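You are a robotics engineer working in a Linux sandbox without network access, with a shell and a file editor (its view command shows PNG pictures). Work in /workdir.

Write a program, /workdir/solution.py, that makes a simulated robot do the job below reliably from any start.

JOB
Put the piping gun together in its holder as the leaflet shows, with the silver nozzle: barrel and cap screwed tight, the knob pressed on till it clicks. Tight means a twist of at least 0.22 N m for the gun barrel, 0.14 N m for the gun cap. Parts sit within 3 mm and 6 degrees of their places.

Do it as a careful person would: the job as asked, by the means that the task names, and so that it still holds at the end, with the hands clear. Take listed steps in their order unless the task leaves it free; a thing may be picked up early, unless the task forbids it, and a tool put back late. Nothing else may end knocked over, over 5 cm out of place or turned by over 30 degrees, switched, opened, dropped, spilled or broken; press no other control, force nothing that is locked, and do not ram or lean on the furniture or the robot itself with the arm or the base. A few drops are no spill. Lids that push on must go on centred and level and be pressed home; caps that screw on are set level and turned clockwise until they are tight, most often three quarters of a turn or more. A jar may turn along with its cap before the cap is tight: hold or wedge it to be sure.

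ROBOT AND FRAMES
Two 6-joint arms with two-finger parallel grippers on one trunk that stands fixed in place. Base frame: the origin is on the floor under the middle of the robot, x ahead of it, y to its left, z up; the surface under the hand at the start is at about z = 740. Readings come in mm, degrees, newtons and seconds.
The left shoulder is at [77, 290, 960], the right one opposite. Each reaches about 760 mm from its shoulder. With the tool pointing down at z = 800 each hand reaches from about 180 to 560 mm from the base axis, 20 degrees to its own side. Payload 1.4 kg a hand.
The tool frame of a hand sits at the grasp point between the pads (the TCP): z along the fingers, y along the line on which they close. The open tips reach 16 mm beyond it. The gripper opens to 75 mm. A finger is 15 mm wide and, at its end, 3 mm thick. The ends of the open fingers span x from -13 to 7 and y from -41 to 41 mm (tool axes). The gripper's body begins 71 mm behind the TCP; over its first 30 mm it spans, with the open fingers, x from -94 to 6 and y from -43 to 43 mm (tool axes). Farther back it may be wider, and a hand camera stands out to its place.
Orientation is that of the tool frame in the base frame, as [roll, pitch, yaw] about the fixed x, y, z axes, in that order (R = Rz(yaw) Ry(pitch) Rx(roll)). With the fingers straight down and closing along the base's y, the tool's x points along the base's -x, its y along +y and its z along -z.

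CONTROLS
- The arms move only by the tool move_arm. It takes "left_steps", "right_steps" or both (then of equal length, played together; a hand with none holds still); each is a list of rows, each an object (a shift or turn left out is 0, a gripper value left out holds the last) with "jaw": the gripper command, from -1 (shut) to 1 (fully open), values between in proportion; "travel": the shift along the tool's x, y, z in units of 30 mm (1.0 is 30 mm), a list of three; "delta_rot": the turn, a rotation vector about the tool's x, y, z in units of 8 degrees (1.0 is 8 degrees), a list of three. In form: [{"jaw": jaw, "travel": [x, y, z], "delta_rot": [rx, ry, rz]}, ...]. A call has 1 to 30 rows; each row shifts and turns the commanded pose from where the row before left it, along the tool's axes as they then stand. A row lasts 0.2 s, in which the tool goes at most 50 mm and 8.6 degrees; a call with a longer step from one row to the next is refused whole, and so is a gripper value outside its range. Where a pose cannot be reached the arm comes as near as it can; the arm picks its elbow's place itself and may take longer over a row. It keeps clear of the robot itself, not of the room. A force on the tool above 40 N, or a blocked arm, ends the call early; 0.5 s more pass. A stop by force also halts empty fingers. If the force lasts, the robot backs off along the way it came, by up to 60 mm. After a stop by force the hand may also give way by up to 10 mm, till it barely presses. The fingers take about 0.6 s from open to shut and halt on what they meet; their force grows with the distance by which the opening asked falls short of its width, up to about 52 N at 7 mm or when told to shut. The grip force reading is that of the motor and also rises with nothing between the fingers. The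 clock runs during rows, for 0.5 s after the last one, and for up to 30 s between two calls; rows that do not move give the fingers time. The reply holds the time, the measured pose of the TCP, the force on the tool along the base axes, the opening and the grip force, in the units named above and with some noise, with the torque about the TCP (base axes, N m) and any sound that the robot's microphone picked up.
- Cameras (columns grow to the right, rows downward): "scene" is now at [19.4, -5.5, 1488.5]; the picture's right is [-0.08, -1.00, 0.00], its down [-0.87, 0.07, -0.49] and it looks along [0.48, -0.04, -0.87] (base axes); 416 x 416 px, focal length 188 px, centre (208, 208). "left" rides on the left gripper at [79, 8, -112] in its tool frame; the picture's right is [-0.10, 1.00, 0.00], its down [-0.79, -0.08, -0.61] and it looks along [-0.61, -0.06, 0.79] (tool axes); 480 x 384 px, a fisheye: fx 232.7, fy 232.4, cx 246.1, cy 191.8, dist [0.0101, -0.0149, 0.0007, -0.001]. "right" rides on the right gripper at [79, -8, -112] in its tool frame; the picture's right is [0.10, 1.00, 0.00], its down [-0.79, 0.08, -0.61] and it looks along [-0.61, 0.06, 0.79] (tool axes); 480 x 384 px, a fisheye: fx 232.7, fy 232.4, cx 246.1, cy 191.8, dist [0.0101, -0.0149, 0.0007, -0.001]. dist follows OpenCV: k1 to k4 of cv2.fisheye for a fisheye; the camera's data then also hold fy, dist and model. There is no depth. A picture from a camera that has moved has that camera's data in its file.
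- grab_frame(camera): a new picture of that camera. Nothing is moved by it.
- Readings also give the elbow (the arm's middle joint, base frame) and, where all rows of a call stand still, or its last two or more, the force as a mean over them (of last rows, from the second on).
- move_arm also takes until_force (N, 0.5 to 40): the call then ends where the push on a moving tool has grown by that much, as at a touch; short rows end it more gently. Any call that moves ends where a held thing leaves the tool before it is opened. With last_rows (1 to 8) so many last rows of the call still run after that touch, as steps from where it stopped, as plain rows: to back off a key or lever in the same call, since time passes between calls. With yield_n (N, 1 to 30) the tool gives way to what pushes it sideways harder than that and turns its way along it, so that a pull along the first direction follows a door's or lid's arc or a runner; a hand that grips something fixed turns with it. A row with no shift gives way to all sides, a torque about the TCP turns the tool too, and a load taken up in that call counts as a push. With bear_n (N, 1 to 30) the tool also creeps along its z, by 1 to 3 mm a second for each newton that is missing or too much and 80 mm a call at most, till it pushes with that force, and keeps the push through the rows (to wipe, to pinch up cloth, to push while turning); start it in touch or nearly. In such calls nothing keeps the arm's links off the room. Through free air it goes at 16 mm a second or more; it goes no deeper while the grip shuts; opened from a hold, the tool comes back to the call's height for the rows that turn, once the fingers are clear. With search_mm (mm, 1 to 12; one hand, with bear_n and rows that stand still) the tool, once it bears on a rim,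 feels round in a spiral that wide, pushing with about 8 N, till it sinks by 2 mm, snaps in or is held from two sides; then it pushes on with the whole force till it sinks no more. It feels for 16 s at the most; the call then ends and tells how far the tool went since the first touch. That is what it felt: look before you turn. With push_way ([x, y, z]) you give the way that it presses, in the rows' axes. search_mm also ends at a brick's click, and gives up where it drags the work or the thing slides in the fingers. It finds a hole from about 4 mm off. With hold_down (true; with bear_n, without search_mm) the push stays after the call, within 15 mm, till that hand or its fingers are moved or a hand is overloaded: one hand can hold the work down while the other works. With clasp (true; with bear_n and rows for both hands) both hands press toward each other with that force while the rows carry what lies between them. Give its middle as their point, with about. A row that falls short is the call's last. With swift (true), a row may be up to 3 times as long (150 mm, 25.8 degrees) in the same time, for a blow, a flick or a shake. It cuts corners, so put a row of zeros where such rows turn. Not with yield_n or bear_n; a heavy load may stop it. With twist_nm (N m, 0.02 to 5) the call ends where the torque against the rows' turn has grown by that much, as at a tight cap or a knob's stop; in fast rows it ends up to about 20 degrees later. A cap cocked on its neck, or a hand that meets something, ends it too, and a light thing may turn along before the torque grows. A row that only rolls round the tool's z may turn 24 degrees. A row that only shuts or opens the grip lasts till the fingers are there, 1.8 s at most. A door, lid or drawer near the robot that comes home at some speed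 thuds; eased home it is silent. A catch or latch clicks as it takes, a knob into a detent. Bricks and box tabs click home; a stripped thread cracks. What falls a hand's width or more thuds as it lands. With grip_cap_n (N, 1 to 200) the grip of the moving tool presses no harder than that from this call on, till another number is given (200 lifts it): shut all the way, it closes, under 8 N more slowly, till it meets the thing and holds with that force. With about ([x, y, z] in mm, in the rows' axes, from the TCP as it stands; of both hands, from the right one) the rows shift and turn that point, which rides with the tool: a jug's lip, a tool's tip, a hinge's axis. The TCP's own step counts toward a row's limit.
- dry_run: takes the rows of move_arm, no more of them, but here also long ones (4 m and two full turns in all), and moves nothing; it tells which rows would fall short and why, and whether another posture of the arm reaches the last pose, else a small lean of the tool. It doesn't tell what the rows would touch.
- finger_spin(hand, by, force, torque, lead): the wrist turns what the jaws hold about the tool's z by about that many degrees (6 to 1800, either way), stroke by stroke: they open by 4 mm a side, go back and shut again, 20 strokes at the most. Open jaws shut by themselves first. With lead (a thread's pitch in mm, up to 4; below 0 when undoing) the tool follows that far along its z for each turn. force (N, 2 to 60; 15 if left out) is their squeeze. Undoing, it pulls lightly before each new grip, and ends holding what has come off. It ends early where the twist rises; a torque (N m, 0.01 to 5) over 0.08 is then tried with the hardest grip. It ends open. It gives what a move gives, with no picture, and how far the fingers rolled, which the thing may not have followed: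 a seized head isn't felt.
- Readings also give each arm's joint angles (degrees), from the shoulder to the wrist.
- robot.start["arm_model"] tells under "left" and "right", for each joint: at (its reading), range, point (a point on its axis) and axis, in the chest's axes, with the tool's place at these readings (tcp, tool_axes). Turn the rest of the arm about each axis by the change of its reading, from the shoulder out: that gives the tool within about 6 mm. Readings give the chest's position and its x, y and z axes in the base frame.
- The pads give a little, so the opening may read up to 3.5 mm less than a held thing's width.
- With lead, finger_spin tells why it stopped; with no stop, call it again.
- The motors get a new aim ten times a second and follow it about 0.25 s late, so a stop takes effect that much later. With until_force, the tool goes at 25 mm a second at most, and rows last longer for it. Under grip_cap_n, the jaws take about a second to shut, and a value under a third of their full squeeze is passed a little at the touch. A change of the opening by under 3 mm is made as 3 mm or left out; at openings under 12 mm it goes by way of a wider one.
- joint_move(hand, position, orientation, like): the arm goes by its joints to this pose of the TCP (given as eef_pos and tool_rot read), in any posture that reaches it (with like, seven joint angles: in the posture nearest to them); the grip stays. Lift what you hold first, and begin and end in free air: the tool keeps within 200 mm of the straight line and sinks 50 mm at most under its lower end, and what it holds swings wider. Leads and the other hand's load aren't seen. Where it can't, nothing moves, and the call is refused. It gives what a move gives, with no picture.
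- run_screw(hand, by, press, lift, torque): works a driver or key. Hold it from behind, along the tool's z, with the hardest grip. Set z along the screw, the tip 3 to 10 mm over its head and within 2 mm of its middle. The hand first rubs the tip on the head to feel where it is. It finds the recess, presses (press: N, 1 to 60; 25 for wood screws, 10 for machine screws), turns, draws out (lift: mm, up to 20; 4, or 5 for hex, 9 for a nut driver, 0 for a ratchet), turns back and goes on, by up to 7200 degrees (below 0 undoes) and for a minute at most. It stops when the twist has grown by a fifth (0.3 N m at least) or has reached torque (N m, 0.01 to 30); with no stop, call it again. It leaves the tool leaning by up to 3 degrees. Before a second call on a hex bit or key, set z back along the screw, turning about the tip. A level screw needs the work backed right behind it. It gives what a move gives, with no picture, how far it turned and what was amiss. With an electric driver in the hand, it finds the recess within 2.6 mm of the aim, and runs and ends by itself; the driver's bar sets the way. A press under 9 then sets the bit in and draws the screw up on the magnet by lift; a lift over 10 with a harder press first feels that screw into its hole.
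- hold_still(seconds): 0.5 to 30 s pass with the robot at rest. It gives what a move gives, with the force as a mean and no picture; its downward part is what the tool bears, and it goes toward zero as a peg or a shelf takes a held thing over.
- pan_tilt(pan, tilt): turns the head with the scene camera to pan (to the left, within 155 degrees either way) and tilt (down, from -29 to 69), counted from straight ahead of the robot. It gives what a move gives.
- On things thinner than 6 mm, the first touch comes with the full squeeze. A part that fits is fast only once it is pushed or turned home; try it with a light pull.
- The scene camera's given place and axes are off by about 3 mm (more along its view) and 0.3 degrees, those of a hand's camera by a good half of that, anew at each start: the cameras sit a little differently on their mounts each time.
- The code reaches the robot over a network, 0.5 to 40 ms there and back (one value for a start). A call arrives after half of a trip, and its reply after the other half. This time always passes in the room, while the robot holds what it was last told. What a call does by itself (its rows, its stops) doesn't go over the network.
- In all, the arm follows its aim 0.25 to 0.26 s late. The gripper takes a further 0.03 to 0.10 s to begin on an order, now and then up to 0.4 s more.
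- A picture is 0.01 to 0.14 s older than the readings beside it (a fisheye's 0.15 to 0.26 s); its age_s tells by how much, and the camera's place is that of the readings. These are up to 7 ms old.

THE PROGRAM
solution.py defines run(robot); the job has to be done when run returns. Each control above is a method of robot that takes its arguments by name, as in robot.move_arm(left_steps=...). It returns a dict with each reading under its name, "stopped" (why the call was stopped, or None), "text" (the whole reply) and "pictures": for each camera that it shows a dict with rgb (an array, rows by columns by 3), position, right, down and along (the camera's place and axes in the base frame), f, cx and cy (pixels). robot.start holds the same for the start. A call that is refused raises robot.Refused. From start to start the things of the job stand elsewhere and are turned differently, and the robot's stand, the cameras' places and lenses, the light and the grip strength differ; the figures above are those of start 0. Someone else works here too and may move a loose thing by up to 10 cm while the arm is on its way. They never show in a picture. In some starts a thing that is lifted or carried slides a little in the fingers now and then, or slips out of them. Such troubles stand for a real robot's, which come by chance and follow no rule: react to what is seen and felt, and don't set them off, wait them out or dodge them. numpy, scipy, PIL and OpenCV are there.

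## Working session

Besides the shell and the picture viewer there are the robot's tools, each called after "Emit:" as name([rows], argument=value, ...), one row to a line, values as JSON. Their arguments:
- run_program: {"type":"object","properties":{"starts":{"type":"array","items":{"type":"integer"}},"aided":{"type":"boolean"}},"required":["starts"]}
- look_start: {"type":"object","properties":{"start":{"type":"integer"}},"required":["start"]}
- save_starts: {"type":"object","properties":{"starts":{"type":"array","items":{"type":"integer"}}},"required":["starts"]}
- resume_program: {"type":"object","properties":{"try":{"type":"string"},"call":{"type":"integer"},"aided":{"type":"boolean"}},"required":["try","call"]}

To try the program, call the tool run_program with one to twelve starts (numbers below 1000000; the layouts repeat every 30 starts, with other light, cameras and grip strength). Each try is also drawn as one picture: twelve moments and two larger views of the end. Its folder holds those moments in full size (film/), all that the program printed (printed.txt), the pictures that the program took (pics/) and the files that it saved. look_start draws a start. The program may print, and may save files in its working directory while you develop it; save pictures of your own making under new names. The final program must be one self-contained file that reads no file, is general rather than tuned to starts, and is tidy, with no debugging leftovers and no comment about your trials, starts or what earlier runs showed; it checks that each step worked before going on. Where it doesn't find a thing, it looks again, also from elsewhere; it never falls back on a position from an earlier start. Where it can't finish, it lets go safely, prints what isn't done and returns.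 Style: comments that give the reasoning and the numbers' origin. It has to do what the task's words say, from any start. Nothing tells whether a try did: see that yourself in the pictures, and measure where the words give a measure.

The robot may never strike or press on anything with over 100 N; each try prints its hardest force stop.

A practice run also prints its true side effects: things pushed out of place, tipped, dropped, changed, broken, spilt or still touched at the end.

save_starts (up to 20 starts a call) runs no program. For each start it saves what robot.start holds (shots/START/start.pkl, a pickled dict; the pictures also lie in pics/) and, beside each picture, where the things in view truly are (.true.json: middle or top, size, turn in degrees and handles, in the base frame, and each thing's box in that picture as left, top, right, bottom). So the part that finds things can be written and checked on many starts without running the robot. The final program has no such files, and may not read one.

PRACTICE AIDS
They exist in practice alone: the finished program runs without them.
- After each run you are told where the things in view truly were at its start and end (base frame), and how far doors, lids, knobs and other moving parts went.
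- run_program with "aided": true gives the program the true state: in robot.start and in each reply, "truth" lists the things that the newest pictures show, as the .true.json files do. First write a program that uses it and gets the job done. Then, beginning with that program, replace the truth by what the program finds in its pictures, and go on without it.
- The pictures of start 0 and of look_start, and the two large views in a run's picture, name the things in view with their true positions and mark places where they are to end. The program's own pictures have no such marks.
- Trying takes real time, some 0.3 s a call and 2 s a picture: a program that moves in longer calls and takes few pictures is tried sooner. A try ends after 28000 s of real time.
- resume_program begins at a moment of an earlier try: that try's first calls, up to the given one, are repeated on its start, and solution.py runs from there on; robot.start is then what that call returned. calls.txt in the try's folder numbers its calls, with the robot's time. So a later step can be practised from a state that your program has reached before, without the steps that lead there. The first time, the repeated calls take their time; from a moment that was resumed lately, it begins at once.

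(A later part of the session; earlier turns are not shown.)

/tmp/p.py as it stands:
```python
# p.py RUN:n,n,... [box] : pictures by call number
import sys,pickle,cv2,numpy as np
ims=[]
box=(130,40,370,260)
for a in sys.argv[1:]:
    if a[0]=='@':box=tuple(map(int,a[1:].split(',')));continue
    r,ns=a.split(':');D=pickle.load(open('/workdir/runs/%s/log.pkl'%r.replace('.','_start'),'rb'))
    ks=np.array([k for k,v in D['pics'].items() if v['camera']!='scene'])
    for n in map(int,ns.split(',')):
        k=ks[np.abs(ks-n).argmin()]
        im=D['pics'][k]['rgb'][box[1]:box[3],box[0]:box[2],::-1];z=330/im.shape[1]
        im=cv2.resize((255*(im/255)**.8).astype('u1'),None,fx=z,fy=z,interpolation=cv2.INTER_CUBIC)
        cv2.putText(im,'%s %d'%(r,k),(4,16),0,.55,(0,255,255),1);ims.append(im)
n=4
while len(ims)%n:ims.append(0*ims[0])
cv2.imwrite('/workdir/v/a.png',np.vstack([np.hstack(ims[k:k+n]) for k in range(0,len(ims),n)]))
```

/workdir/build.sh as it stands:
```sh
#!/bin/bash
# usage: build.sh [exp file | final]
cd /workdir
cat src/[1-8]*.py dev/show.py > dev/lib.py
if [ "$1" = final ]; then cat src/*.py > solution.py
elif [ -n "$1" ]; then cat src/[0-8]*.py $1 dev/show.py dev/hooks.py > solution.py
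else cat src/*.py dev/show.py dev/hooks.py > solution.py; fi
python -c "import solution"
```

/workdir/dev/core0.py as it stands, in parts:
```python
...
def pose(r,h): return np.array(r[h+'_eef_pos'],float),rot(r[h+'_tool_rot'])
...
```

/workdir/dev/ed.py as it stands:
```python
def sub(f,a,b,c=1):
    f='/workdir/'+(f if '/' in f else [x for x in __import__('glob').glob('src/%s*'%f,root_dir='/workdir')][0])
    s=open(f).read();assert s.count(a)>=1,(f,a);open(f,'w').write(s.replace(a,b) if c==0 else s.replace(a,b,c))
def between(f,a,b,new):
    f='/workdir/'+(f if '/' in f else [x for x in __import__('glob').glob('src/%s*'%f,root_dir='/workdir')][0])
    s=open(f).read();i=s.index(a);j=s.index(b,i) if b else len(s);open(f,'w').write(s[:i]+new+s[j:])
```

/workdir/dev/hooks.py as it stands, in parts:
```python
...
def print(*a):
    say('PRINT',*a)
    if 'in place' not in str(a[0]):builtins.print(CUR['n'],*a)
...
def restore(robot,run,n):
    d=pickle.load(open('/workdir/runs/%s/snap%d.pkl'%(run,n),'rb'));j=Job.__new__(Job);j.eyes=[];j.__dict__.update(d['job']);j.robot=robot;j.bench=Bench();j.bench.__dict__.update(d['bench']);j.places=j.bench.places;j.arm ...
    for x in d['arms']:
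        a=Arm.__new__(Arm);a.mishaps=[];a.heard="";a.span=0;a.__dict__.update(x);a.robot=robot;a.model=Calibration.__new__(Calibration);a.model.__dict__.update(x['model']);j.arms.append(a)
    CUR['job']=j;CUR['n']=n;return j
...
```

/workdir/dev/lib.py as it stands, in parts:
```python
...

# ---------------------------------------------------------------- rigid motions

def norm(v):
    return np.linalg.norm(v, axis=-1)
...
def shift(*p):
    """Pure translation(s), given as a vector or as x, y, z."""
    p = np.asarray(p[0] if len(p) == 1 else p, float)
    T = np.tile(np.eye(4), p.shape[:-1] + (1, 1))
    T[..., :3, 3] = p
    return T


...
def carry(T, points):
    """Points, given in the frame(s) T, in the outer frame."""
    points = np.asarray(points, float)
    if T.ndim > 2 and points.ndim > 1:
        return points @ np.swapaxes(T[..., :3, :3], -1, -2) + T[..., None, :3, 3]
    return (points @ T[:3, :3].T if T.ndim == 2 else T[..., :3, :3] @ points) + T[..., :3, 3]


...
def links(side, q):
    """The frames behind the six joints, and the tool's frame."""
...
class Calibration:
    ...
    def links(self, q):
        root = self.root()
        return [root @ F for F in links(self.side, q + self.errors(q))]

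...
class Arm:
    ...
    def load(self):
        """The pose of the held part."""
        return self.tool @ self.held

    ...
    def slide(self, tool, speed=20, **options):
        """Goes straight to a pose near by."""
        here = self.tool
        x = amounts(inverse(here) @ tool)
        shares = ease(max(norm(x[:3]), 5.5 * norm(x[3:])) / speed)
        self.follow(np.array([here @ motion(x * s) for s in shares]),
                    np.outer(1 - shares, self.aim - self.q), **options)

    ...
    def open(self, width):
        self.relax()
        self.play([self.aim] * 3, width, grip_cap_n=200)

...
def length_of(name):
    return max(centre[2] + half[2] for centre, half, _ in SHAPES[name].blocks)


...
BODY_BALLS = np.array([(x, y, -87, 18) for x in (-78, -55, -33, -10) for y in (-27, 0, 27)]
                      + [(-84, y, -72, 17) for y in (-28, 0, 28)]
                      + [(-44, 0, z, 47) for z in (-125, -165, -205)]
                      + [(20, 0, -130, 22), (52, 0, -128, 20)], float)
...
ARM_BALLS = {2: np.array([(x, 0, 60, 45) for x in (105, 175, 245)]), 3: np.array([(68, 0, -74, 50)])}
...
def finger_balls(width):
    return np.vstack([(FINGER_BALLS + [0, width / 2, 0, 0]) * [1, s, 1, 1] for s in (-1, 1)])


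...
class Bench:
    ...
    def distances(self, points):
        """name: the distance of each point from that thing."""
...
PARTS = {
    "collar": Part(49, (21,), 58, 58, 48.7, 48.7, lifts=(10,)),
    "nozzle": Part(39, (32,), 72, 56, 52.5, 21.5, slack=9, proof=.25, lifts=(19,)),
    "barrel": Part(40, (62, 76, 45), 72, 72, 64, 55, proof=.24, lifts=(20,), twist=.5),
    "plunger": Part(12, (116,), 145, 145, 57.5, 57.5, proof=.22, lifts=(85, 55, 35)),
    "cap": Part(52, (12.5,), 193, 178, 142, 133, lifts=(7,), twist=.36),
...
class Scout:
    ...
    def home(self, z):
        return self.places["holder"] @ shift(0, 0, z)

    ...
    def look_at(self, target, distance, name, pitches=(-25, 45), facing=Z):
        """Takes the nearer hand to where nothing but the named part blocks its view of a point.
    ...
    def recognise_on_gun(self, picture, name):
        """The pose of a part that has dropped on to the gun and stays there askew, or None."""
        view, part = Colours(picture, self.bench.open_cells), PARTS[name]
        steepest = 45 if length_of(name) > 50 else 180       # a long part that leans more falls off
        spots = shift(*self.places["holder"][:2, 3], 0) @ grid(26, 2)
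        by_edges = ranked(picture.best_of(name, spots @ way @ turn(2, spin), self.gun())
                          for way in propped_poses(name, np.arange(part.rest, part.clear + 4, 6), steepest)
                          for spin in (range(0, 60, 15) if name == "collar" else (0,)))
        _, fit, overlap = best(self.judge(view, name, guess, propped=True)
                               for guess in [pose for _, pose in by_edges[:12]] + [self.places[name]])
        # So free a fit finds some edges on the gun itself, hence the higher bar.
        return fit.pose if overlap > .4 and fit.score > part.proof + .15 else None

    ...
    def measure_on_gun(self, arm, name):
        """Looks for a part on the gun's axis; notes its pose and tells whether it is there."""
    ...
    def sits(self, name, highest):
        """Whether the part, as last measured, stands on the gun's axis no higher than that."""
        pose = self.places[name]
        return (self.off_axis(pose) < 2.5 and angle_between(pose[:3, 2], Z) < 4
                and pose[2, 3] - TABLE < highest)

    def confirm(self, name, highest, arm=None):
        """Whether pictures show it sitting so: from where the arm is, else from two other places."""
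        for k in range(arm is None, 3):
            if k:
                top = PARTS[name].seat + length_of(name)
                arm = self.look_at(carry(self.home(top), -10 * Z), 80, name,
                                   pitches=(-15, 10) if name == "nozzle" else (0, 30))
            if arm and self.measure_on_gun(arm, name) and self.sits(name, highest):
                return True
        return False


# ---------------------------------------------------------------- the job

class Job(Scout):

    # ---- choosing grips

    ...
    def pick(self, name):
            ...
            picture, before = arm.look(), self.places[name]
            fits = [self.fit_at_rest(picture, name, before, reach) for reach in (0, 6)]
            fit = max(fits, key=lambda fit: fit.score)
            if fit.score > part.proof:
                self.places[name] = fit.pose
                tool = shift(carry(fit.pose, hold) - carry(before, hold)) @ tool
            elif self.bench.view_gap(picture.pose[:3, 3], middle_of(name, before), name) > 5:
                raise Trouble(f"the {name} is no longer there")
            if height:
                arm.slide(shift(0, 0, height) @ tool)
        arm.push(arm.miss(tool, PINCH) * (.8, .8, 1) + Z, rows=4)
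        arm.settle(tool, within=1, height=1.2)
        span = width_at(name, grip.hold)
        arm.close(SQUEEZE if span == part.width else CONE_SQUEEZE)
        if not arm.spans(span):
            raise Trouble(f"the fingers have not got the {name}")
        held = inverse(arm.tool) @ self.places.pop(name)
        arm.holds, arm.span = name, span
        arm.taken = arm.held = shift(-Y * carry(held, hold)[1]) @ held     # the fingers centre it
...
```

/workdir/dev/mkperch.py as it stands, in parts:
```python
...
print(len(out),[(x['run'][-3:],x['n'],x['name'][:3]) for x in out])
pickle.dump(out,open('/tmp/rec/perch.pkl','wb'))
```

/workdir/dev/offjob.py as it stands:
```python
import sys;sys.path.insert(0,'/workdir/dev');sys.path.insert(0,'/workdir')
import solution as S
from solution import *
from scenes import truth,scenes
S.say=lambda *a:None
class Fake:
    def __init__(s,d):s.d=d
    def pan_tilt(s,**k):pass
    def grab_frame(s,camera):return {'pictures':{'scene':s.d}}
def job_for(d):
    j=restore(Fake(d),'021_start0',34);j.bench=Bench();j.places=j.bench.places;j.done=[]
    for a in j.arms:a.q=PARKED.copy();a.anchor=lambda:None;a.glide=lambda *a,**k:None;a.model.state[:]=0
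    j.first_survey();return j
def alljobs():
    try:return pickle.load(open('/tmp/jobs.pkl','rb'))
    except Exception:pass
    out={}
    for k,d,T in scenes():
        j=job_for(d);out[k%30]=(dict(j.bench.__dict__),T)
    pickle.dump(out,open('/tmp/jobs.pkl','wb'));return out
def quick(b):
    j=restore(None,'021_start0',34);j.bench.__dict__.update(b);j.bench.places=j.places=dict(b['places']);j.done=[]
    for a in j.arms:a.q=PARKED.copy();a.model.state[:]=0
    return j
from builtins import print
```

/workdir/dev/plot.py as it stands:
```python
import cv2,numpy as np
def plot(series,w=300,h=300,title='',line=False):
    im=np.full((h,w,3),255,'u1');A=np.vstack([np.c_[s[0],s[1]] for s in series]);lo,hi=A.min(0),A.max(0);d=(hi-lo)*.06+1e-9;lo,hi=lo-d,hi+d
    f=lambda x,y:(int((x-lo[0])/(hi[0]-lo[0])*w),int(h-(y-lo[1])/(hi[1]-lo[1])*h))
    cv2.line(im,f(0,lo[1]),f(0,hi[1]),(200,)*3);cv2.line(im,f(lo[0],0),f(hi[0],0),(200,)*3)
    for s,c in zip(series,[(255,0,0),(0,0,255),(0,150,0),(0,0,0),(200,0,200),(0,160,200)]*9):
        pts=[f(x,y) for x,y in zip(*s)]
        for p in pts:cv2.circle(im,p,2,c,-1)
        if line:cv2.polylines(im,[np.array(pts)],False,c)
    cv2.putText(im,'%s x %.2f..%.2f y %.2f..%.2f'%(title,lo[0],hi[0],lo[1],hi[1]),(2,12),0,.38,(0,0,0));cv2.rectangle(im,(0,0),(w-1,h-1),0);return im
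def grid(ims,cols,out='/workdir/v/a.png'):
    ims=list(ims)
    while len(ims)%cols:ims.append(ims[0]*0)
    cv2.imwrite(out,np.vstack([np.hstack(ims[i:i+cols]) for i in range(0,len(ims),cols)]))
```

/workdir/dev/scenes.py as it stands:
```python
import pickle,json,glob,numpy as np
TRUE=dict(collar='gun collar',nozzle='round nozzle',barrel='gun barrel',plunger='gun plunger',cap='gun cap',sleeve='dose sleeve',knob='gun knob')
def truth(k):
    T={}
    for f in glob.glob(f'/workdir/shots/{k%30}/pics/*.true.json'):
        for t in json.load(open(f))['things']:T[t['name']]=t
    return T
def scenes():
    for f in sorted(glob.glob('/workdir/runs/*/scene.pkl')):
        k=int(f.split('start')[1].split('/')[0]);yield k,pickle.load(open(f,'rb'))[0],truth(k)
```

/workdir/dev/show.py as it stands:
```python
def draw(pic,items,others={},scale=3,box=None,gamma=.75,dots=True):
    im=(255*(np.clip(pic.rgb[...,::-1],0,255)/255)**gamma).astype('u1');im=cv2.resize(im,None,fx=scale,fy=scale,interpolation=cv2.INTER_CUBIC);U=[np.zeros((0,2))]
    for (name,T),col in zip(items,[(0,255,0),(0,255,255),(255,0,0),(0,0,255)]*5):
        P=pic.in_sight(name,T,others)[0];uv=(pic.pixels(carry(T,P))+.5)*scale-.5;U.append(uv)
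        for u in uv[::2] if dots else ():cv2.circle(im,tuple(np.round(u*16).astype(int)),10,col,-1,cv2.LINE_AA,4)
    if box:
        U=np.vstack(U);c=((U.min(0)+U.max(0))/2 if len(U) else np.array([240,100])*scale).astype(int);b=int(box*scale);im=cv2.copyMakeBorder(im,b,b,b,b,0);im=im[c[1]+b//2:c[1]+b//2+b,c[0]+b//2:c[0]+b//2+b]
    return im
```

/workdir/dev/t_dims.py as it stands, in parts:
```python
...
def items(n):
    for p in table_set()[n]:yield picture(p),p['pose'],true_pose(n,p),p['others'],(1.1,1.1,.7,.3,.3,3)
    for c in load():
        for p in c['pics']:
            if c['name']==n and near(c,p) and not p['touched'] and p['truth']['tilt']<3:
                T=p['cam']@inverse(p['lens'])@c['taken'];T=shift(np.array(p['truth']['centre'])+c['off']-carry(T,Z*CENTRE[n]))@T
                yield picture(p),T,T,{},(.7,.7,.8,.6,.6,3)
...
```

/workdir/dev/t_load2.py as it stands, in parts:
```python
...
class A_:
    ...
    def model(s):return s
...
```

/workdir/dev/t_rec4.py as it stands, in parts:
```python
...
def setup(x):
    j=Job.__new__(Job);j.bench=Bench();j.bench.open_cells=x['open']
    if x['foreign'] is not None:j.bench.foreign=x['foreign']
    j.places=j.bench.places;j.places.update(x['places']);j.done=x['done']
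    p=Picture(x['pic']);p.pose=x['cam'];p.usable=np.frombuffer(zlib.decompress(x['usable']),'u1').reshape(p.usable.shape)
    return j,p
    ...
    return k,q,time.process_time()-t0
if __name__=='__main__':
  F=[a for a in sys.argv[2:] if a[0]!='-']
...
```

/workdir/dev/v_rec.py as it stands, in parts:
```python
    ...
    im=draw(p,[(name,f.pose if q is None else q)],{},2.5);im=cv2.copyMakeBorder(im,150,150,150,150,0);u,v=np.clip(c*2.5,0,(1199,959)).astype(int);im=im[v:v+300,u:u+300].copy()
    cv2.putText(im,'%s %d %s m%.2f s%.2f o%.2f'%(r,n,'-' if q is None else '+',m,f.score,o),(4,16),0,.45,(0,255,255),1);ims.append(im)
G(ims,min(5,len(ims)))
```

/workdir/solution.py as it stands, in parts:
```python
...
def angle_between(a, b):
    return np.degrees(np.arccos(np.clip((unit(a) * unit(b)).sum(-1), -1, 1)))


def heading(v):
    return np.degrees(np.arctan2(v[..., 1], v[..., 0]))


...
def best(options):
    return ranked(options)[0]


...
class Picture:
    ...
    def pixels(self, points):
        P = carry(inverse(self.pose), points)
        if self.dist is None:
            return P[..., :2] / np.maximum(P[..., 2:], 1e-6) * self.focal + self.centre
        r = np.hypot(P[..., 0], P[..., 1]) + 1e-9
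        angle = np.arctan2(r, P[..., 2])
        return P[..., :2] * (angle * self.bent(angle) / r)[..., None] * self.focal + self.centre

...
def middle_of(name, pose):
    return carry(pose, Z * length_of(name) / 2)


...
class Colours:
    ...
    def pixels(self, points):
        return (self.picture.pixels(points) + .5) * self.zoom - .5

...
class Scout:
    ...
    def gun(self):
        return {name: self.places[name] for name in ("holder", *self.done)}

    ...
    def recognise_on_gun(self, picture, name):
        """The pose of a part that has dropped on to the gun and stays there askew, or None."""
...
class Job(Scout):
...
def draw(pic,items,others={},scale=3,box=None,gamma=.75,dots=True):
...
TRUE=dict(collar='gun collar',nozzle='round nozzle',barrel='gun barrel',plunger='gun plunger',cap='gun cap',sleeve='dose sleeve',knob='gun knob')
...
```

View /workdir/v/a.png

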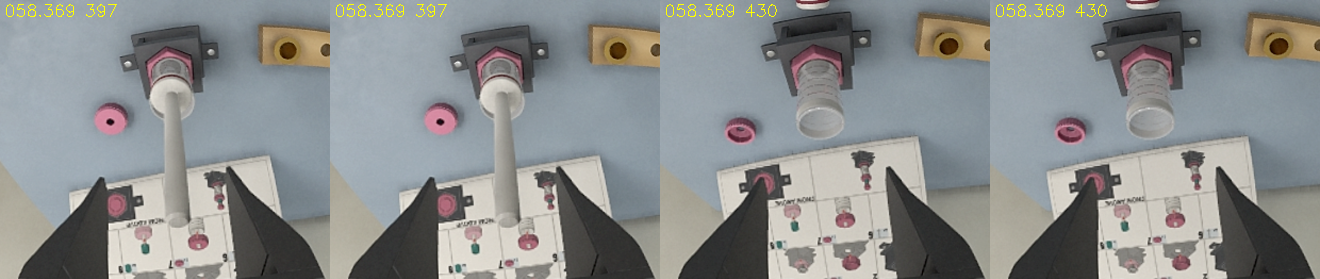

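```bash
cd /workdir && awk '/DROP cap/{f=1} f' runs/058_start359/dbg.txt | grep -v "^\[[0-9 ]*\]    \." | grep -v "around\|fit holder\|SNAP\|< add\|< put_on\|PRINT" | head -64 | cut -c1-190; python /tmp/p.py @90,0,400,262 058.359:643,650,654,657,662,664,680,684
```

```text
[635 989] DROP cap [ -9.  -6. 208.] r 8.53
[636 990] !! move_arm None {'heard': 'thud'}
[636 990] > recover cap
[640 995] > add cap
[640 995] > confirm cap 146
[643 1000]   fit cap 0.11 d [-0.05 -0.07  0.22  0.08 -0.05  0.  ] mid [385.9  92.6 899.2] tilt 0.1 [311.0, 81.0, 749.0] yaw 95.0 tilt 180
[646 1004]   fit cap 0.16 d [ 0.27  0.02  0.65 -0.06  0.18  0.  ] mid [386.3  92.7 900.7] tilt 0.2 [311.0, 81.0, 749.0] yaw 95.0 tilt 180
[646 1004] < confirm False
[646 1004] > find cap
[646 1004] > inspect cap
[649 1008]   on gun?
[649 1008]   recognise cap None truth [311.0, 81.0, 749.0] yaw 95.0 tilt 180
[652 1028]   on gun?
[652 1028]   recognise cap None truth [311.0, 81.0, 749.0] yaw 95.0 tilt 180
[652 1028] < inspect False
[652 1028] > survey
[655 1050] > inspect cap
[659 1060]   recognise cap [310.9  74.1 746.6] tilt 180 head 69 truth [311.0, 81.0, 749.0] yaw 95.0 tilt 180
[662 1065]   recognise cap [310.4  75.3 749.2] tilt 180 head -6 truth [311.0, 81.0, 749.0] yaw 95.0 tilt 180
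[662 1065] < inspect True
[662 1065] > pick cap
[667 1080]   fit cap 0.38 d [-4.99  1.39  2.88  0.94  0.48  1.29] mid [315.3  76.6 746.3] tilt 179.0 [311.0, 81.0, 749.0] yaw 95.0 tilt 180
[667 1080]   fit cap 0.81 d [-1.75  2.13  2.03  0.49  0.42  0.69] mid [314.1  73.4 747.1] tilt 179.5 [311.0, 81.0, 749.0] yaw 95.0 tilt 180
[668 1082] !! move_arm stopped in row 3 (right hand): the force on the tool passed its limit at 40 N (the readings are from after the stop); the commanded pose is now the measured one {'stop
[668 1082] < pick TROUBLE stopped in row 3 (right hand): the force on the tool passed its limit at 40 N (the readings are from after the stop); the commanded pose is now the measured one
[668 1082] > recover cap
[669 1083] !! move_arm None {'stops so far': '1, the hardest at 40 N'}
[670 1084] !! move_arm None {'stops so far': '1, the hardest at 40 N'}
[671 1085] !! move_arm None {'stops so far': '1, the hardest at 40 N'}
[671 1085] > add cap
[671 1085] > find cap
[671 1085] > survey
[672 1086] !! joint_move None {'stops so far': '1, the hardest at 40 N'}
[673 1092] !! move_arm None {'stops so far': '1, the hardest at 40 N'}
[674 1093] !! move_arm None {'stops so far': '1, the hardest at 40 N'}
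[675 1094] !! pan_tilt None {'stops so far': '1, the hardest at 40 N'}
[676 1094] > inspect cap
[677 1100] !! move_arm None {'stops so far': '1, the hardest at 40 N'}
[678 1101] !! hold_still None {'stops so far': '1, the hardest at 40 N'}
[679 1101]   recognise cap [312.1  72.7 747.5] tilt 179 head 125 truth [311.0, 81.0, 749.0] yaw 95.0 tilt 180
[680 1106] !! move_arm None {'stops so far': '1, the hardest at 40 N'}
[681 1107] !! hold_still None {'stops so far': '1, the hardest at 40 N'}
[682 1107]   recognise cap [312.   75.4 746.8] tilt 180 head 178 truth [311.0, 81.0, 749.0] yaw 95.0 tilt 180
[682 1107] < inspect True
[682 1107] > pick cap
[683 1116] !! move_arm None {'stops so far': '1, the hardest at 40 N'}
[684 1117] !! move_arm None {'stops so far': '1, the hardest at 40 N'}
[685 1130] !! move_arm None {'stops so far': '1, the hardest at 40 N'}
[686 1133] !! move_arm None {'stops so far': '1, the hardest at 40 N'}
[687 1134] !! hold_still None {'stops so far': '1, the hardest at 40 N'}
[688 1134]   fit cap 0.98 d [ 1.   -3.17  1.31  0.03 -0.07  0.01] mid [311.   72.2 745.5] tilt 180.0 [311.0, 81.0, 749.0] yaw 95.0 tilt 180
[688 1134]   fit cap 0.98 d [ 1.01  0.83  1.31  0.04 -0.07  0.01] mid [311.   72.2 745.5] tilt 180.0 [311.0, 81.0, 749.0] yaw 95.0 tilt 180
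[689 1136] !! move_arm None {'stops so far': '1, the hardest at 40 N'}
[690 1137] !! hold_still None {'stops so far': '1, the hardest at 40 N'}
[691 1137]   fit cap 0.99 d [ 0.36  0.41  0.04 -0.03 -0.04 -0.01] mid [310.7  72.6 745.4] tilt 180.0 [311.0, 81.0, 749.0] yaw 95.0 tilt 180
[691 1137]   fit cap 0.99 d [ 0.36  0.41  0.04 -0.03 -0.04 -0.01] mid [310.7  72.6 745.4] tilt 180.0 [311.0, 81.0, 749.0] yaw 95.0 tilt 180
[692 1138] !! move_arm None {'stops so far': '1, the hardest at 40 N'}
[693 1139] !! move_arm None {'stops so far': '1, the hardest at 40 N'}
[694 1140] !! move_arm None {'stops so far': '1, the hardest at 40 N'}
[695 1140] !! move_arm None {'stops so far': '1, the hardest at 40 N'}
[696 1141] !! move_arm None {'stops so far': '1, the hardest at 40 N'}
[697 1142] !! move_arm None {'stops so far': '1, the hardest at 40 N'}
[698 1143] !! move_arm None {'stops so far': '1, the hardest at 40 N'}
[699 1145] !! move_arm None {'stops so far': '1, the hardest at 40 N'}
```

View /workdir/v/a.png

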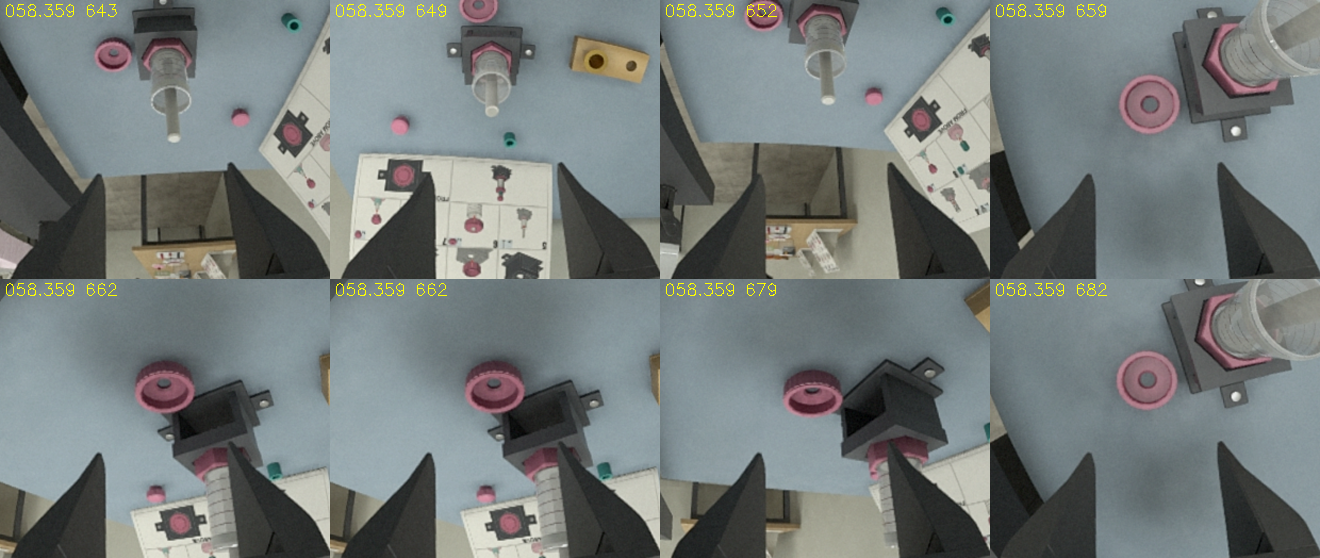

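```bash
cd /workdir && cat > /tmp/hit.py <<'E'
import sys;sys.path.insert(0,'/workdir/dev')
from offjob import *
run,snap,ns=sys.argv[1],int(sys.argv[2]),list(map(int,sys.argv[3].split(',')))
D=pickle.load(open(f'/workdir/runs/{run}/log.pkl','rb'));j=restore(None,run,snap)
for m in D['log']:
    if m['kind']=='move' and m['n'] in ns:
        arm=[a for a in j.arms if a.name==m['arm']][0];q=m['q'];fr=arm.model.links(q)
        print(m['n'],m['arm'],'q',q.round(),'aim-q',(m['aim']-q).round(1),'tcp',m['tool'][:3,3].round(),'z',m['tool'][:3,2].round(2),'x',m['tool'][:3,0].round(2),'F',m['F'],'M',m['M'],m['w'])
        G={'fing':(-1,finger_balls(m['w'])),'body':(-1,BODY_BALLS),'cam':(-1,np.array([[*carry(arm.model.mount,-10*Z),24]])),'fore':(2,ARM_BALLS[2]),'motor':(3,ARM_BALLS[3])}
        for g,(k,B) in G.items():
            P=carry(fr[k],B[:,:3]);d={n:(v-B[:,3]) for n,v in j.bench.distances(P).items()}
            print('    ',g,[(n,round(v.min()),B[v.argmin(),:3].round().tolist(),P[v.argmin()].round().tolist()) for n,v in d.items() if v.min()<25])
E
python /tmp/hit.py 058_start359 671 665,668,669
```

```text
665 right q [ 61.  27. 125. -21.  99.  10.] aim-q [ 0.1 -0.1 -0.6  0.4 -0.1  0.2] tcp [307.  68. 801.] z [ 0.46  0.54 -0.71] x [-0.45 -0.55 -0.71] F [-0.7, -0.6, 0.2] M [0.02, -0.03, 0.02] 75.0
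     fing [('holder', 6, [-1.0, -39.0, 15.0], [344.0, 51.0, 792.0])]
     body []
     cam [('robot', 21, [85.0, -9.0, -120.0], [220.0, -48.0, 826.0])]
     fore []
     motor []
668 right q [ 61.  29. 125. -23.  99.  10.] aim-q [ 0.  0. -0.  0. -0. -0.] tcp [308.  71. 792.] z [ 0.46  0.54 -0.7 ] x [-0.45 -0.54 -0.71] F [0.0, -0.3, 0.6] M [-0.04, -0.02, -0.03] 75.0
     fing [('holder', 3, [-1.0, -39.0, 15.0], [345.0, 55.0, 782.0]), ('cap', 22, [6.0, -39.0, 15.0], [342.0, 51.0, 777.0])]
     body []
     cam [('robot', 23, [85.0, -9.0, -120.0], [222.0, -45.0, 815.0])]
     fore []
     motor []
669 right q [ 61.  29. 125. -23.  99.  10.] aim-q [ 0. -0.  0.  0.  0.  0.] tcp [308.  71. 792.] z [ 0.46  0.54 -0.7 ] x [-0.45 -0.54 -0.71] F [0.1, 0.1, -0.2] M [0.01, -0.01, -0.05] 75.0
     fing [('holder', 3, [-1.0, -39.0, 15.0], [345.0, 55.0, 782.0]), ('cap', 22, [6.0, -39.0, 15.0], [342.0, 51.0, 777.0])]
     body []
     cam [('robot', 23, [85.0, -9.0, -120.0], [222.0, -45.0, 815.0])]
     fore []
     motor []
```

```bash
cd /workdir && awk '/DROP barrel/{f=1} /DROP plunger/{f=0} f' runs/058_start364/dbg.txt | grep -E "recognise|PRINT|> pick|sink|SLID|put_down|stroke" | cut -c1-150 | head -70
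```

```text
[191 355] PRINT Trouble: test drop of the barrel at 17.
[205 383]   recognise barrel None truth [452.0, 43.0, 859.0] yaw -4.0 tilt 0
[208 389]   recognise barrel [413.8  62.2 851.9] tilt 29 head 151 truth [452.0, 43.0, 859.0] yaw -4.0 tilt 0
[211 394]   recognise barrel None truth [452.0, 43.0, 859.0] yaw -4.0 tilt 0
[214 399]   recognise barrel None truth [452.0, 43.0, 859.0] yaw -4.0 tilt 0
[217 406]   recognise barrel None truth [452.0, 43.0, 859.0] yaw -4.0 tilt 0
[223 424]   recognise barrel None truth [452.0, 43.0, 859.0] yaw -4.0 tilt 0
[226 430]   recognise barrel None truth [452.0, 43.0, 859.0] yaw -4.0 tilt 0
[231 447]   recognise barrel None truth [452.0, 43.0, 859.0] yaw -4.0 tilt 0
[236 464]   recognise barrel None truth [452.0, 43.0, 859.0] yaw -4.0 tilt 0
[243 483]   recognise barrel None truth [452.0, 43.0, 859.0] yaw -4.0 tilt 0
[246 488]   recognise barrel None truth [452.0, 43.0, 859.0] yaw -4.0 tilt 0
[257 513]   recognise barrel None truth [452.0, 43.0, 859.0] yaw -4.0 tilt 0
[260 519]   recognise barrel None truth [452.0, 43.0, 859.0] yaw -4.0 tilt 0
[273 538]   recognise barrel None truth [452.0, 43.0, 859.0] yaw -4.0 tilt 0
[278 556]   recognise barrel [547.2  31.1 800.7] tilt 36 head -147 truth [452.0, 43.0, 859.0] yaw -4.0 tilt 0
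[283 573]   recognise barrel None truth [452.0, 43.0, 859.0] yaw -4.0 tilt 0
[286 579]   recognise barrel None truth [452.0, 43.0, 859.0] yaw -4.0 tilt 0
[290 595]   recognise barrel None truth [452.0, 43.0, 859.0] yaw -4.0 tilt 0
[294 610]   recognise barrel None truth [452.0, 43.0, 859.0] yaw -4.0 tilt 0
[297 616]   recognise barrel [444.   49.9 858.8] tilt 1 head 6 truth [452.0, 43.0, 859.0] yaw -4.0 tilt 0
[300 623]   recognise barrel None truth [452.0, 43.0, 859.0] yaw -4.0 tilt 0
[303 628]   recognise barrel None truth [452.0, 43.0, 859.0] yaw -4.0 tilt 0
[306 633]   recognise barrel None truth [452.0, 43.0, 859.0] yaw -4.0 tilt 0
[306 633] PRINT Trouble: the barrel is nowhere to be seen.
[318 650]   recognise barrel None truth [452.0, 43.0, 859.0] yaw -4.0 tilt 0
[321 656]   recognise barrel [445.   46.2 852.5] tilt 3 head -80 truth [452.0, 43.0, 859.0] yaw -4.0 tilt 0
[324 662]   recognise barrel [413.3  57.4 856.9] tilt 29 head 149 truth [452.0, 43.0, 859.0] yaw -4.0 tilt 0
[327 667]   recognise barrel None truth [452.0, 43.0, 859.0] yaw -4.0 tilt 0
[331 682]   recognise barrel [443.5  50.3 859. ] tilt 1 head 23 truth [452.0, 43.0, 859.0] yaw -4.0 tilt 0
[337 699]   recognise barrel None truth [452.0, 43.0, 859.0] yaw -4.0 tilt 0
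[340 706]   recognise barrel None truth [452.0, 43.0, 859.0] yaw -4.0 tilt 0
[345 723]   recognise barrel None truth [451.0, 44.0, 859.0] yaw -4.0 tilt 1
[350 740]   recognise barrel None truth [452.0, 43.0, 859.0] yaw -4.0 tilt 0
[357 759]   recognise barrel None truth [452.0, 43.0, 859.0] yaw -4.0 tilt 0
[360 763]   recognise barrel None truth [452.0, 43.0, 859.0] yaw -4.0 tilt 0
[367 777]   recognise barrel None truth [452.0, 43.0, 859.0] yaw -4.0 tilt 0
[370 785]   recognise barrel None truth [452.0, 43.0, 859.0] yaw -4.0 tilt 0
[377 806]   recognise barrel None truth [452.0, 43.0, 859.0] yaw -4.0 tilt 0
[380 811]   recognise barrel None truth [452.0, 43.0, 859.0] yaw -4.0 tilt 0
[393 830]   recognise barrel None truth [452.0, 43.0, 859.0] yaw -4.0 tilt 0
[396 835]   recognise barrel [447.9  47.1 853.3] tilt 4 head -35 truth [452.0, 43.0, 859.0] yaw -4.0 tilt 0
[399 841]   recognise barrel [408.4  58.2 855.4] tilt 18 head 156 truth [452.0, 43.0, 859.0] yaw -4.0 tilt 0
[402 847]   recognise barrel None truth [452.0, 43.0, 859.0] yaw -4.0 tilt 0
[405 852]   recognise barrel None truth [452.0, 43.0, 859.0] yaw -4.0 tilt 0
[405 852] PRINT Trouble: the barrel is nowhere to be seen.
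[418 878]   recognise barrel [443.   50.3 858.3] tilt 1 head 17 truth [452.0, 43.0, 859.0] yaw -4.0 tilt 0
[422 893]   recognise barrel None truth [452.0, 43.0, 859.0] yaw -4.0 tilt 0
[425 899]   recognise barrel None truth [452.0, 43.0, 859.0] yaw -4.0 tilt 0
[429 914]   recognise barrel [443.4  50.2 859. ] tilt 1 head 14 truth [452.0, 43.0, 859.0] yaw -4.0 tilt 0
[429 914] > pick barrel
[442 941]   load barrel moved [ 1.1  0.4  4.1 -0.3 -0.1  0.2] SLID
[452 948]   sink barrel left gap inf away -5.60 side 0.64 pitch 40 Fz 5.20
[462 956]   sink barrel left gap 17.87 away -0.14 side -0.28 pitch 39 Fz 7.30
[470 966]   sink barrel left gap 18.06 away -0.19 side -0.95 pitch 40 Fz 5.30
[478 976]   sink barrel left gap 17.94 away -0.15 side -0.92 pitch 40 Fz 4.20
[488 984]   sink barrel left gap 18.22 away -0.92 side -0.40 pitch 39 Fz 7.70
[497 994]   sink barrel left gap 17.68 away -1.11 side -0.57 pitch 39 Fz 5.40
[505 1004]   sink barrel left gap 17.81 away -0.87 side -0.69 pitch 40 Fz 5.60
[515 1011]   sink barrel left gap 18.04 away 0.97 side -1.49 pitch 41 Fz 5.50
[523 1022]   sink barrel left gap 18.03 away 0.69 side -1.72 pitch 41 Fz 2.70
[531 1031]   sink barrel left gap 18.37 away 0.84 side -0.62 pitch 41 Fz 4.40
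[541 1039]   sink barrel left gap 17.91 away 0.18 side -0.94 pitch 40 Fz 7.10
[549 1049]   sink barrel left gap 18.45 away 0.44 side -0.59 pitch 40 Fz 4.90
[558 1059]   sink barrel left gap 18.08 away -0.01 side -0.43 pitch 40 Fz 4.90
[563 1063]   load barrel moved [ 6.5  0.   6.7  0.7 -0.9 -0.6] SLID
[568 1067]   sink barrel left gap 8.78 away 0.61 side -1.50 pitch 40 Fz 7.10
[576 1077]   sink barrel left gap 8.72 away 0.87 side -1.09 pitch 40 Fz 4.90
[584 1087]   sink barrel left gap 8.93 away 0.81 side -1.08 pitch 40 Fz 2.70
[600 1099]   sink barrel left gap 9.23 away -1.15 side 0.20 pitch 38 Fz 6.40
```

```bash
cd /workdir && cat > dev/mkperch2.py <<'E'
# collects the views of recognise_on_gun
import sys,pickle,re,glob,os;sys.path.insert(0,'/workdir/dev');sys.path.insert(0,'/workdir')
from solution import *
from builtins import print
out=[]
for r in sys.argv[1:]:
  for d in sorted(glob.glob(f'/workdir/runs/{r}_start*')):
    D=pickle.load(open(d+'/log.pkl','rb'));ns={int(m) for m in re.findall(r'\[(\d+) \d+\]   on gun',open(d+'/dbg.txt').read())}
    for f in D['log']:
        if f['kind']=='rec' and f['n'] in ns:
            name=f['name'];p=D['pics'][f['n']];t=p.get('truth');t=t['things'] if isinstance(t,dict) else t
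            t=next((x for x in t or () if x['name']==TRUE[name]),None)
            out.append(dict(run=os.path.basename(d),n=f['n'],name=name,pic={k:v for k,v in p.items() if k!='truth'},cam=f['cam'],usable=f['usable'],places=f['places'],truth=t,open=D['bench']['open_cells'],foreign=D['bench']['foreign'],done=f['done']))
print(len(out));pickle.dump(out,open('/tmp/rec/perch.pkl','wb'))
E
python dev/mkperch2.py 058
cat > dev/t_perch.py <<'E'
import sys;sys.path.insert(0,'/workdir/dev')
from t_rec4 import *
from plot import grid as G
def one(i):
    x=C[i];j,p=setup(x);t0=time.process_time();name=x['name'];J=[];_j=Job.judge
    def jd(s,*a,**k):
        o=_j(s,*a,**k);J.append(o);return o
    Job.judge=jd;q=j.recognise_on_gun(p,name);Job.judge=_j
    m,f,o=best(J);c=p.pixels(middle_of(name,f.pose))
    im=draw(p,[(name,f.pose)],j.gun(),2);im=cv2.copyMakeBorder(im,120,120,120,120,0);u,v=np.clip(c*2,0,(959,767)).astype(int);im=im[v:v+240,u:u+240].copy()
    cv2.putText(im,'%s %d %s m%.2f s%.2f o%.2f'%(x['run'][-3:],x['n'],'-' if q is None else '+',m,f.score,o),(4,16),0,.4,(0,255,255),1)
    t=x['truth'];return im,'%s %d %s %s m%.2f s%.2f o%.2f %s tilt %.0f head %.0f | %s %.0fs'%(x['run'][-3:],x['n'],name,'-' if q is None else '+',m,f.score,o,middle_of(name,f.pose),angle_between(f.pose[:3,2],Z),heading(f.pose[:3,2]),t and (t['centre'],t['tilt']),time.process_time()-t0)
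if __name__=='__main__':
    C=pickle.load(open('/tmp/rec/perch.pkl','rb'));up=lambda x:x['truth'] and x['truth']['centre'][2]>795;C=[x for x in C if eval(sys.argv[1])]
    with Pool(2) as P:R=P.map(one,range(len(C)),1)
    if '-q' not in sys.argv:
        for r in R:print(r[1])
    G([r[0] for r in R],min(6,len(R)))
E
python dev/t_perch.py "x['name']=='barrel' and up(x)" -q
```

```text
174
```

View /workdir/v/a.png

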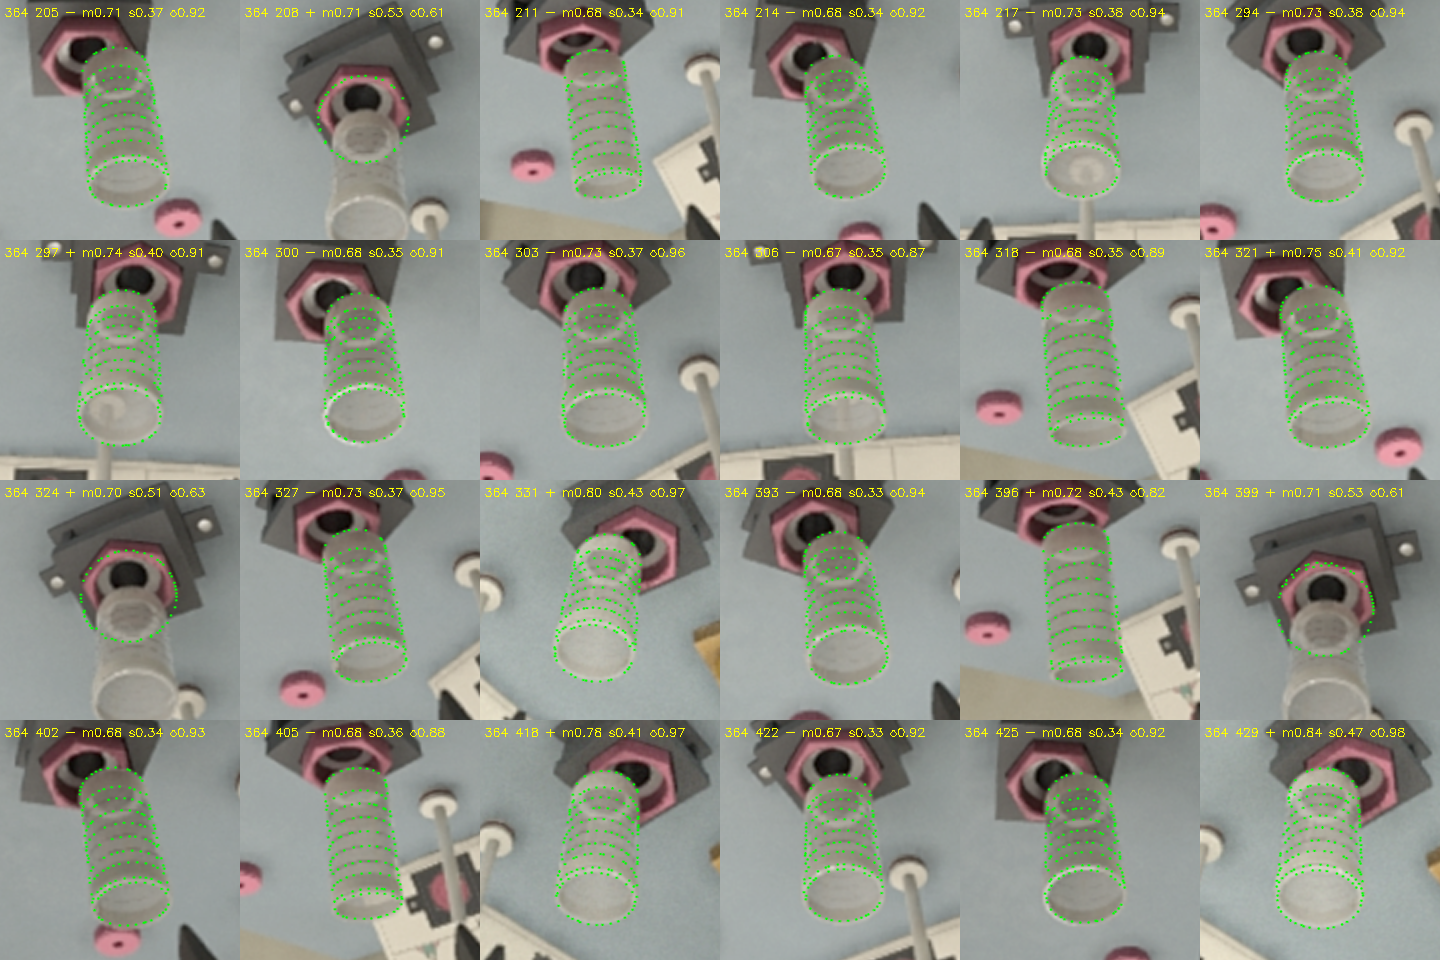

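```bash
cd /workdir && PYTHONPATH=dev python - <<'E'
from ed import *
sub('80','fit.score > part.proof + .15','fit.score > 1.3 * part.proof')
between('80','    def confirm(self','\n\n# ------','''    def confirm(self, name, highest, arm=None):
        """Whether pictures, three at the most, show it sitting so.

        One will do where an arm has just felt it go in. Else it takes two, for from one side a part
        that stands on the rim may look the same.
        """
        wanted = 1 if arm else 2
        for _ in range(3):
            top = carry(self.home(PARTS[name].seat + length_of(name)), -10 * Z)
            arm = arm or self.look_at(top, 80, name, pitches=(-15, 10) if name == "nozzle" else (0, 30))
            if arm and self.measure_on_gun(arm, name) and self.sits(name, highest):
                wanted -= 1
            if not wanted:
                return True
            arm = None
        return False
''')
sub('80','''            if height:
                arm.slide(shift(0, 0, height) @ tool)
''','''            if height:                       # slowly, for in a tight spot a finger may graze something
                arm.slide(shift(0, 0, height) @ tool, speed=7)
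''')
E
./build.sh; time python dev/t_perch.py "not up(x) and (x['name'] in('plunger','knob','cap') or x['n']%3==0)" | grep " + " | cut -c1-140
```

```text
359 505 plunger + m0.63 s0.40 o0.69 [369. 103. 860.] tilt 27 head 120 | ([442.0, -44.0, 752.0], 95) 6s
359 508 plunger + m0.50 s0.33 o0.58 [385.  98. 866.] tilt 18 head 8 | ([442.0, -44.0, 752.0], 95) 6s
359 511 plunger + m0.61 s0.37 o0.73 [364.  86. 873.] tilt 45 head 173 | ([442.0, -44.0, 752.0], 95) 6s
359 514 plunger + m0.56 s0.36 o0.65 [401.  74. 863.] tilt 30 head 173 | ([442.0, -44.0, 752.0], 95) 6s
359 517 plunger + m0.45 s0.29 o0.55 [401.  64. 869.] tilt 51 head -172 | ([442.0, -44.0, 752.0], 95) 6s
362 508 plunger + m0.65 s0.35 o0.83 [461.  29. 913.] tilt 46 head 128 | ([371.0, -203.0, 12.0], 95) 5s
362 575 plunger + m0.57 s0.36 o0.66 [456.  24. 862.] tilt 34 head 123 | ([371.0, -203.0, 12.0], 95) 5s
362 594 plunger + m0.63 s0.45 o0.59 [469.  34. 871.] tilt 48 head 119 | ([371.0, -203.0, 12.0], 95) 5s
362 606 plunger + m0.68 s0.49 o0.61 [464.  11. 856.] tilt 47 head 147 | ([371.0, -203.0, 12.0], 95) 6s
362 655 plunger + m0.57 s0.34 o0.70 [465.  10. 862.] tilt 28 head 128 | ([371.0, -203.0, 12.0], 95) 6s
362 658 plunger + m0.54 s0.29 o0.73 [477.  -3. 867.] tilt 30 head 120 | ([371.0, -203.0, 12.0], 95) 6s
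362 672 plunger + m0.61 s0.44 o0.59 [467.  22. 865.] tilt 45 head 127 | ([371.0, -203.0, 12.0], 95) 6s
362 675 plunger + m0.56 s0.39 o0.58 [496.   9. 919.] tilt 19 head 54 | ([371.0, -203.0, 12.0], 95) 6s
362 679 plunger + m0.59 s0.51 o0.40 [494. -18. 892.] tilt 44 head -123 | ([371.0, -203.0, 12.0], 95) 6s
362 682 plunger + m0.51 s0.34 o0.58 [483.  15. 874.] tilt 49 head 175 | ([371.0, -203.0, 12.0], 95) 5s
362 735 plunger + m0.50 s0.30 o0.64 [475.  25. 865.] tilt 45 head 120 | ([371.0, -203.0, 12.0], 95) 5s
362 738 plunger + m0.58 s0.32 o0.76 [464.  -8. 868.] tilt 49 head 169 | ([371.0, -203.0, 12.0], 95) 6s
362 752 plunger + m0.66 s0.46 o0.63 [471.  28. 865.] tilt 49 head 120 | ([371.0, -203.0, 12.0], 95) 6s
362 755 plunger + m0.57 s0.43 o0.52 [494.  20. 952.] tilt 29 head 3 | ([371.0, -203.0, 12.0], 95) 6s
362 823 plunger + m0.62 s0.51 o0.47 [476. -18. 914.] tilt 44 head -128 | ([371.0, -203.0, 12.0], 95) 6s
362 827 plunger + m0.51 s0.35 o0.56 [505. -13. 926.] tilt 45 head -169 | ([371.0, -203.0, 12.0], 95) 6s
362 831 plunger + m0.48 s0.37 o0.45 [495.  29. 889.] tilt 50 head 175 | ([371.0, -203.0, 12.0], 95) 6s
362 835 plunger + m0.56 s0.32 o0.73 [476.   9. 885.] tilt 47 head 127 | ([371.0, -203.0, 12.0], 95) 6s
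362 838 plunger + m0.56 s0.32 o0.71 [464.  12. 860.] tilt 28 head 123 | ([371.0, -203.0, 12.0], 95) 6s
362 890 plunger + m0.56 s0.42 o0.53 [458.  29. 860.] tilt 32 head 153 | ([371.0, -203.0, 12.0], 95) 6s
362 893 plunger + m0.46 s0.33 o0.50 [505.  11. 945.] tilt 28 head 4 | ([371.0, -203.0, 12.0], 95) 6s
362 896 plunger + m0.50 s0.30 o0.64 [481. -20. 892.] tilt 46 head -172 | ([371.0, -203.0, 12.0], 95) 6s
362 900 plunger + m0.44 s0.29 o0.53 [473.  17. 852.] tilt 46 head 169 | ([371.0, -203.0, 12.0], 95) 6s
362 904 plunger + m0.51 s0.33 o0.60 [503.  13. 947.] tilt 28 head 4 | ([371.0, -203.0, 12.0], 95) 6s
362 917 plunger + m0.73 s0.60 o0.50 [470. -21. 920.] tilt 44 head -128 | ([371.0, -203.0, 12.0], 95) 6s
362 924 plunger + m0.53 s0.31 o0.67 [466.   8. 860.] tilt 28 head 126 | ([371.0, -203.0, 12.0], 95) 6s
362 928 plunger + m0.47 s0.37 o0.45 [517.  12. 951.] tilt 38 head 10 | ([371.0, -203.0, 12.0], 95) 6s
362 993 plunger + m0.55 s0.46 o0.43 [497. -16. 892.] tilt 44 head -122 | ([371.0, -203.0, 12.0], 95) 6s
362 1000 plunger + m0.52 s0.33 o0.62 [506.   5. 944.] tilt 44 head -158 | ([371.0, -203.0, 12.0], 95) 6s
369 827 knob + m0.67 s0.45 o0.68 [417.  90. 950.] tilt 39 head 32 | ([576.0, -152.0, 752.0], 180) 7s
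372 316 plunger + m0.54 s0.33 o0.65 [414.  79. 864.] tilt 31 head 119 | ([624.0, 54.0, 752.0], 95) 6s
372 319 plunger + m0.49 s0.37 o0.47 [452.  74. 927.] tilt 47 head -172 | ([624.0, 54.0, 752.0], 95) 6s
real	4m29.901s
user	8m49.226s
sys	0m1.479s
```

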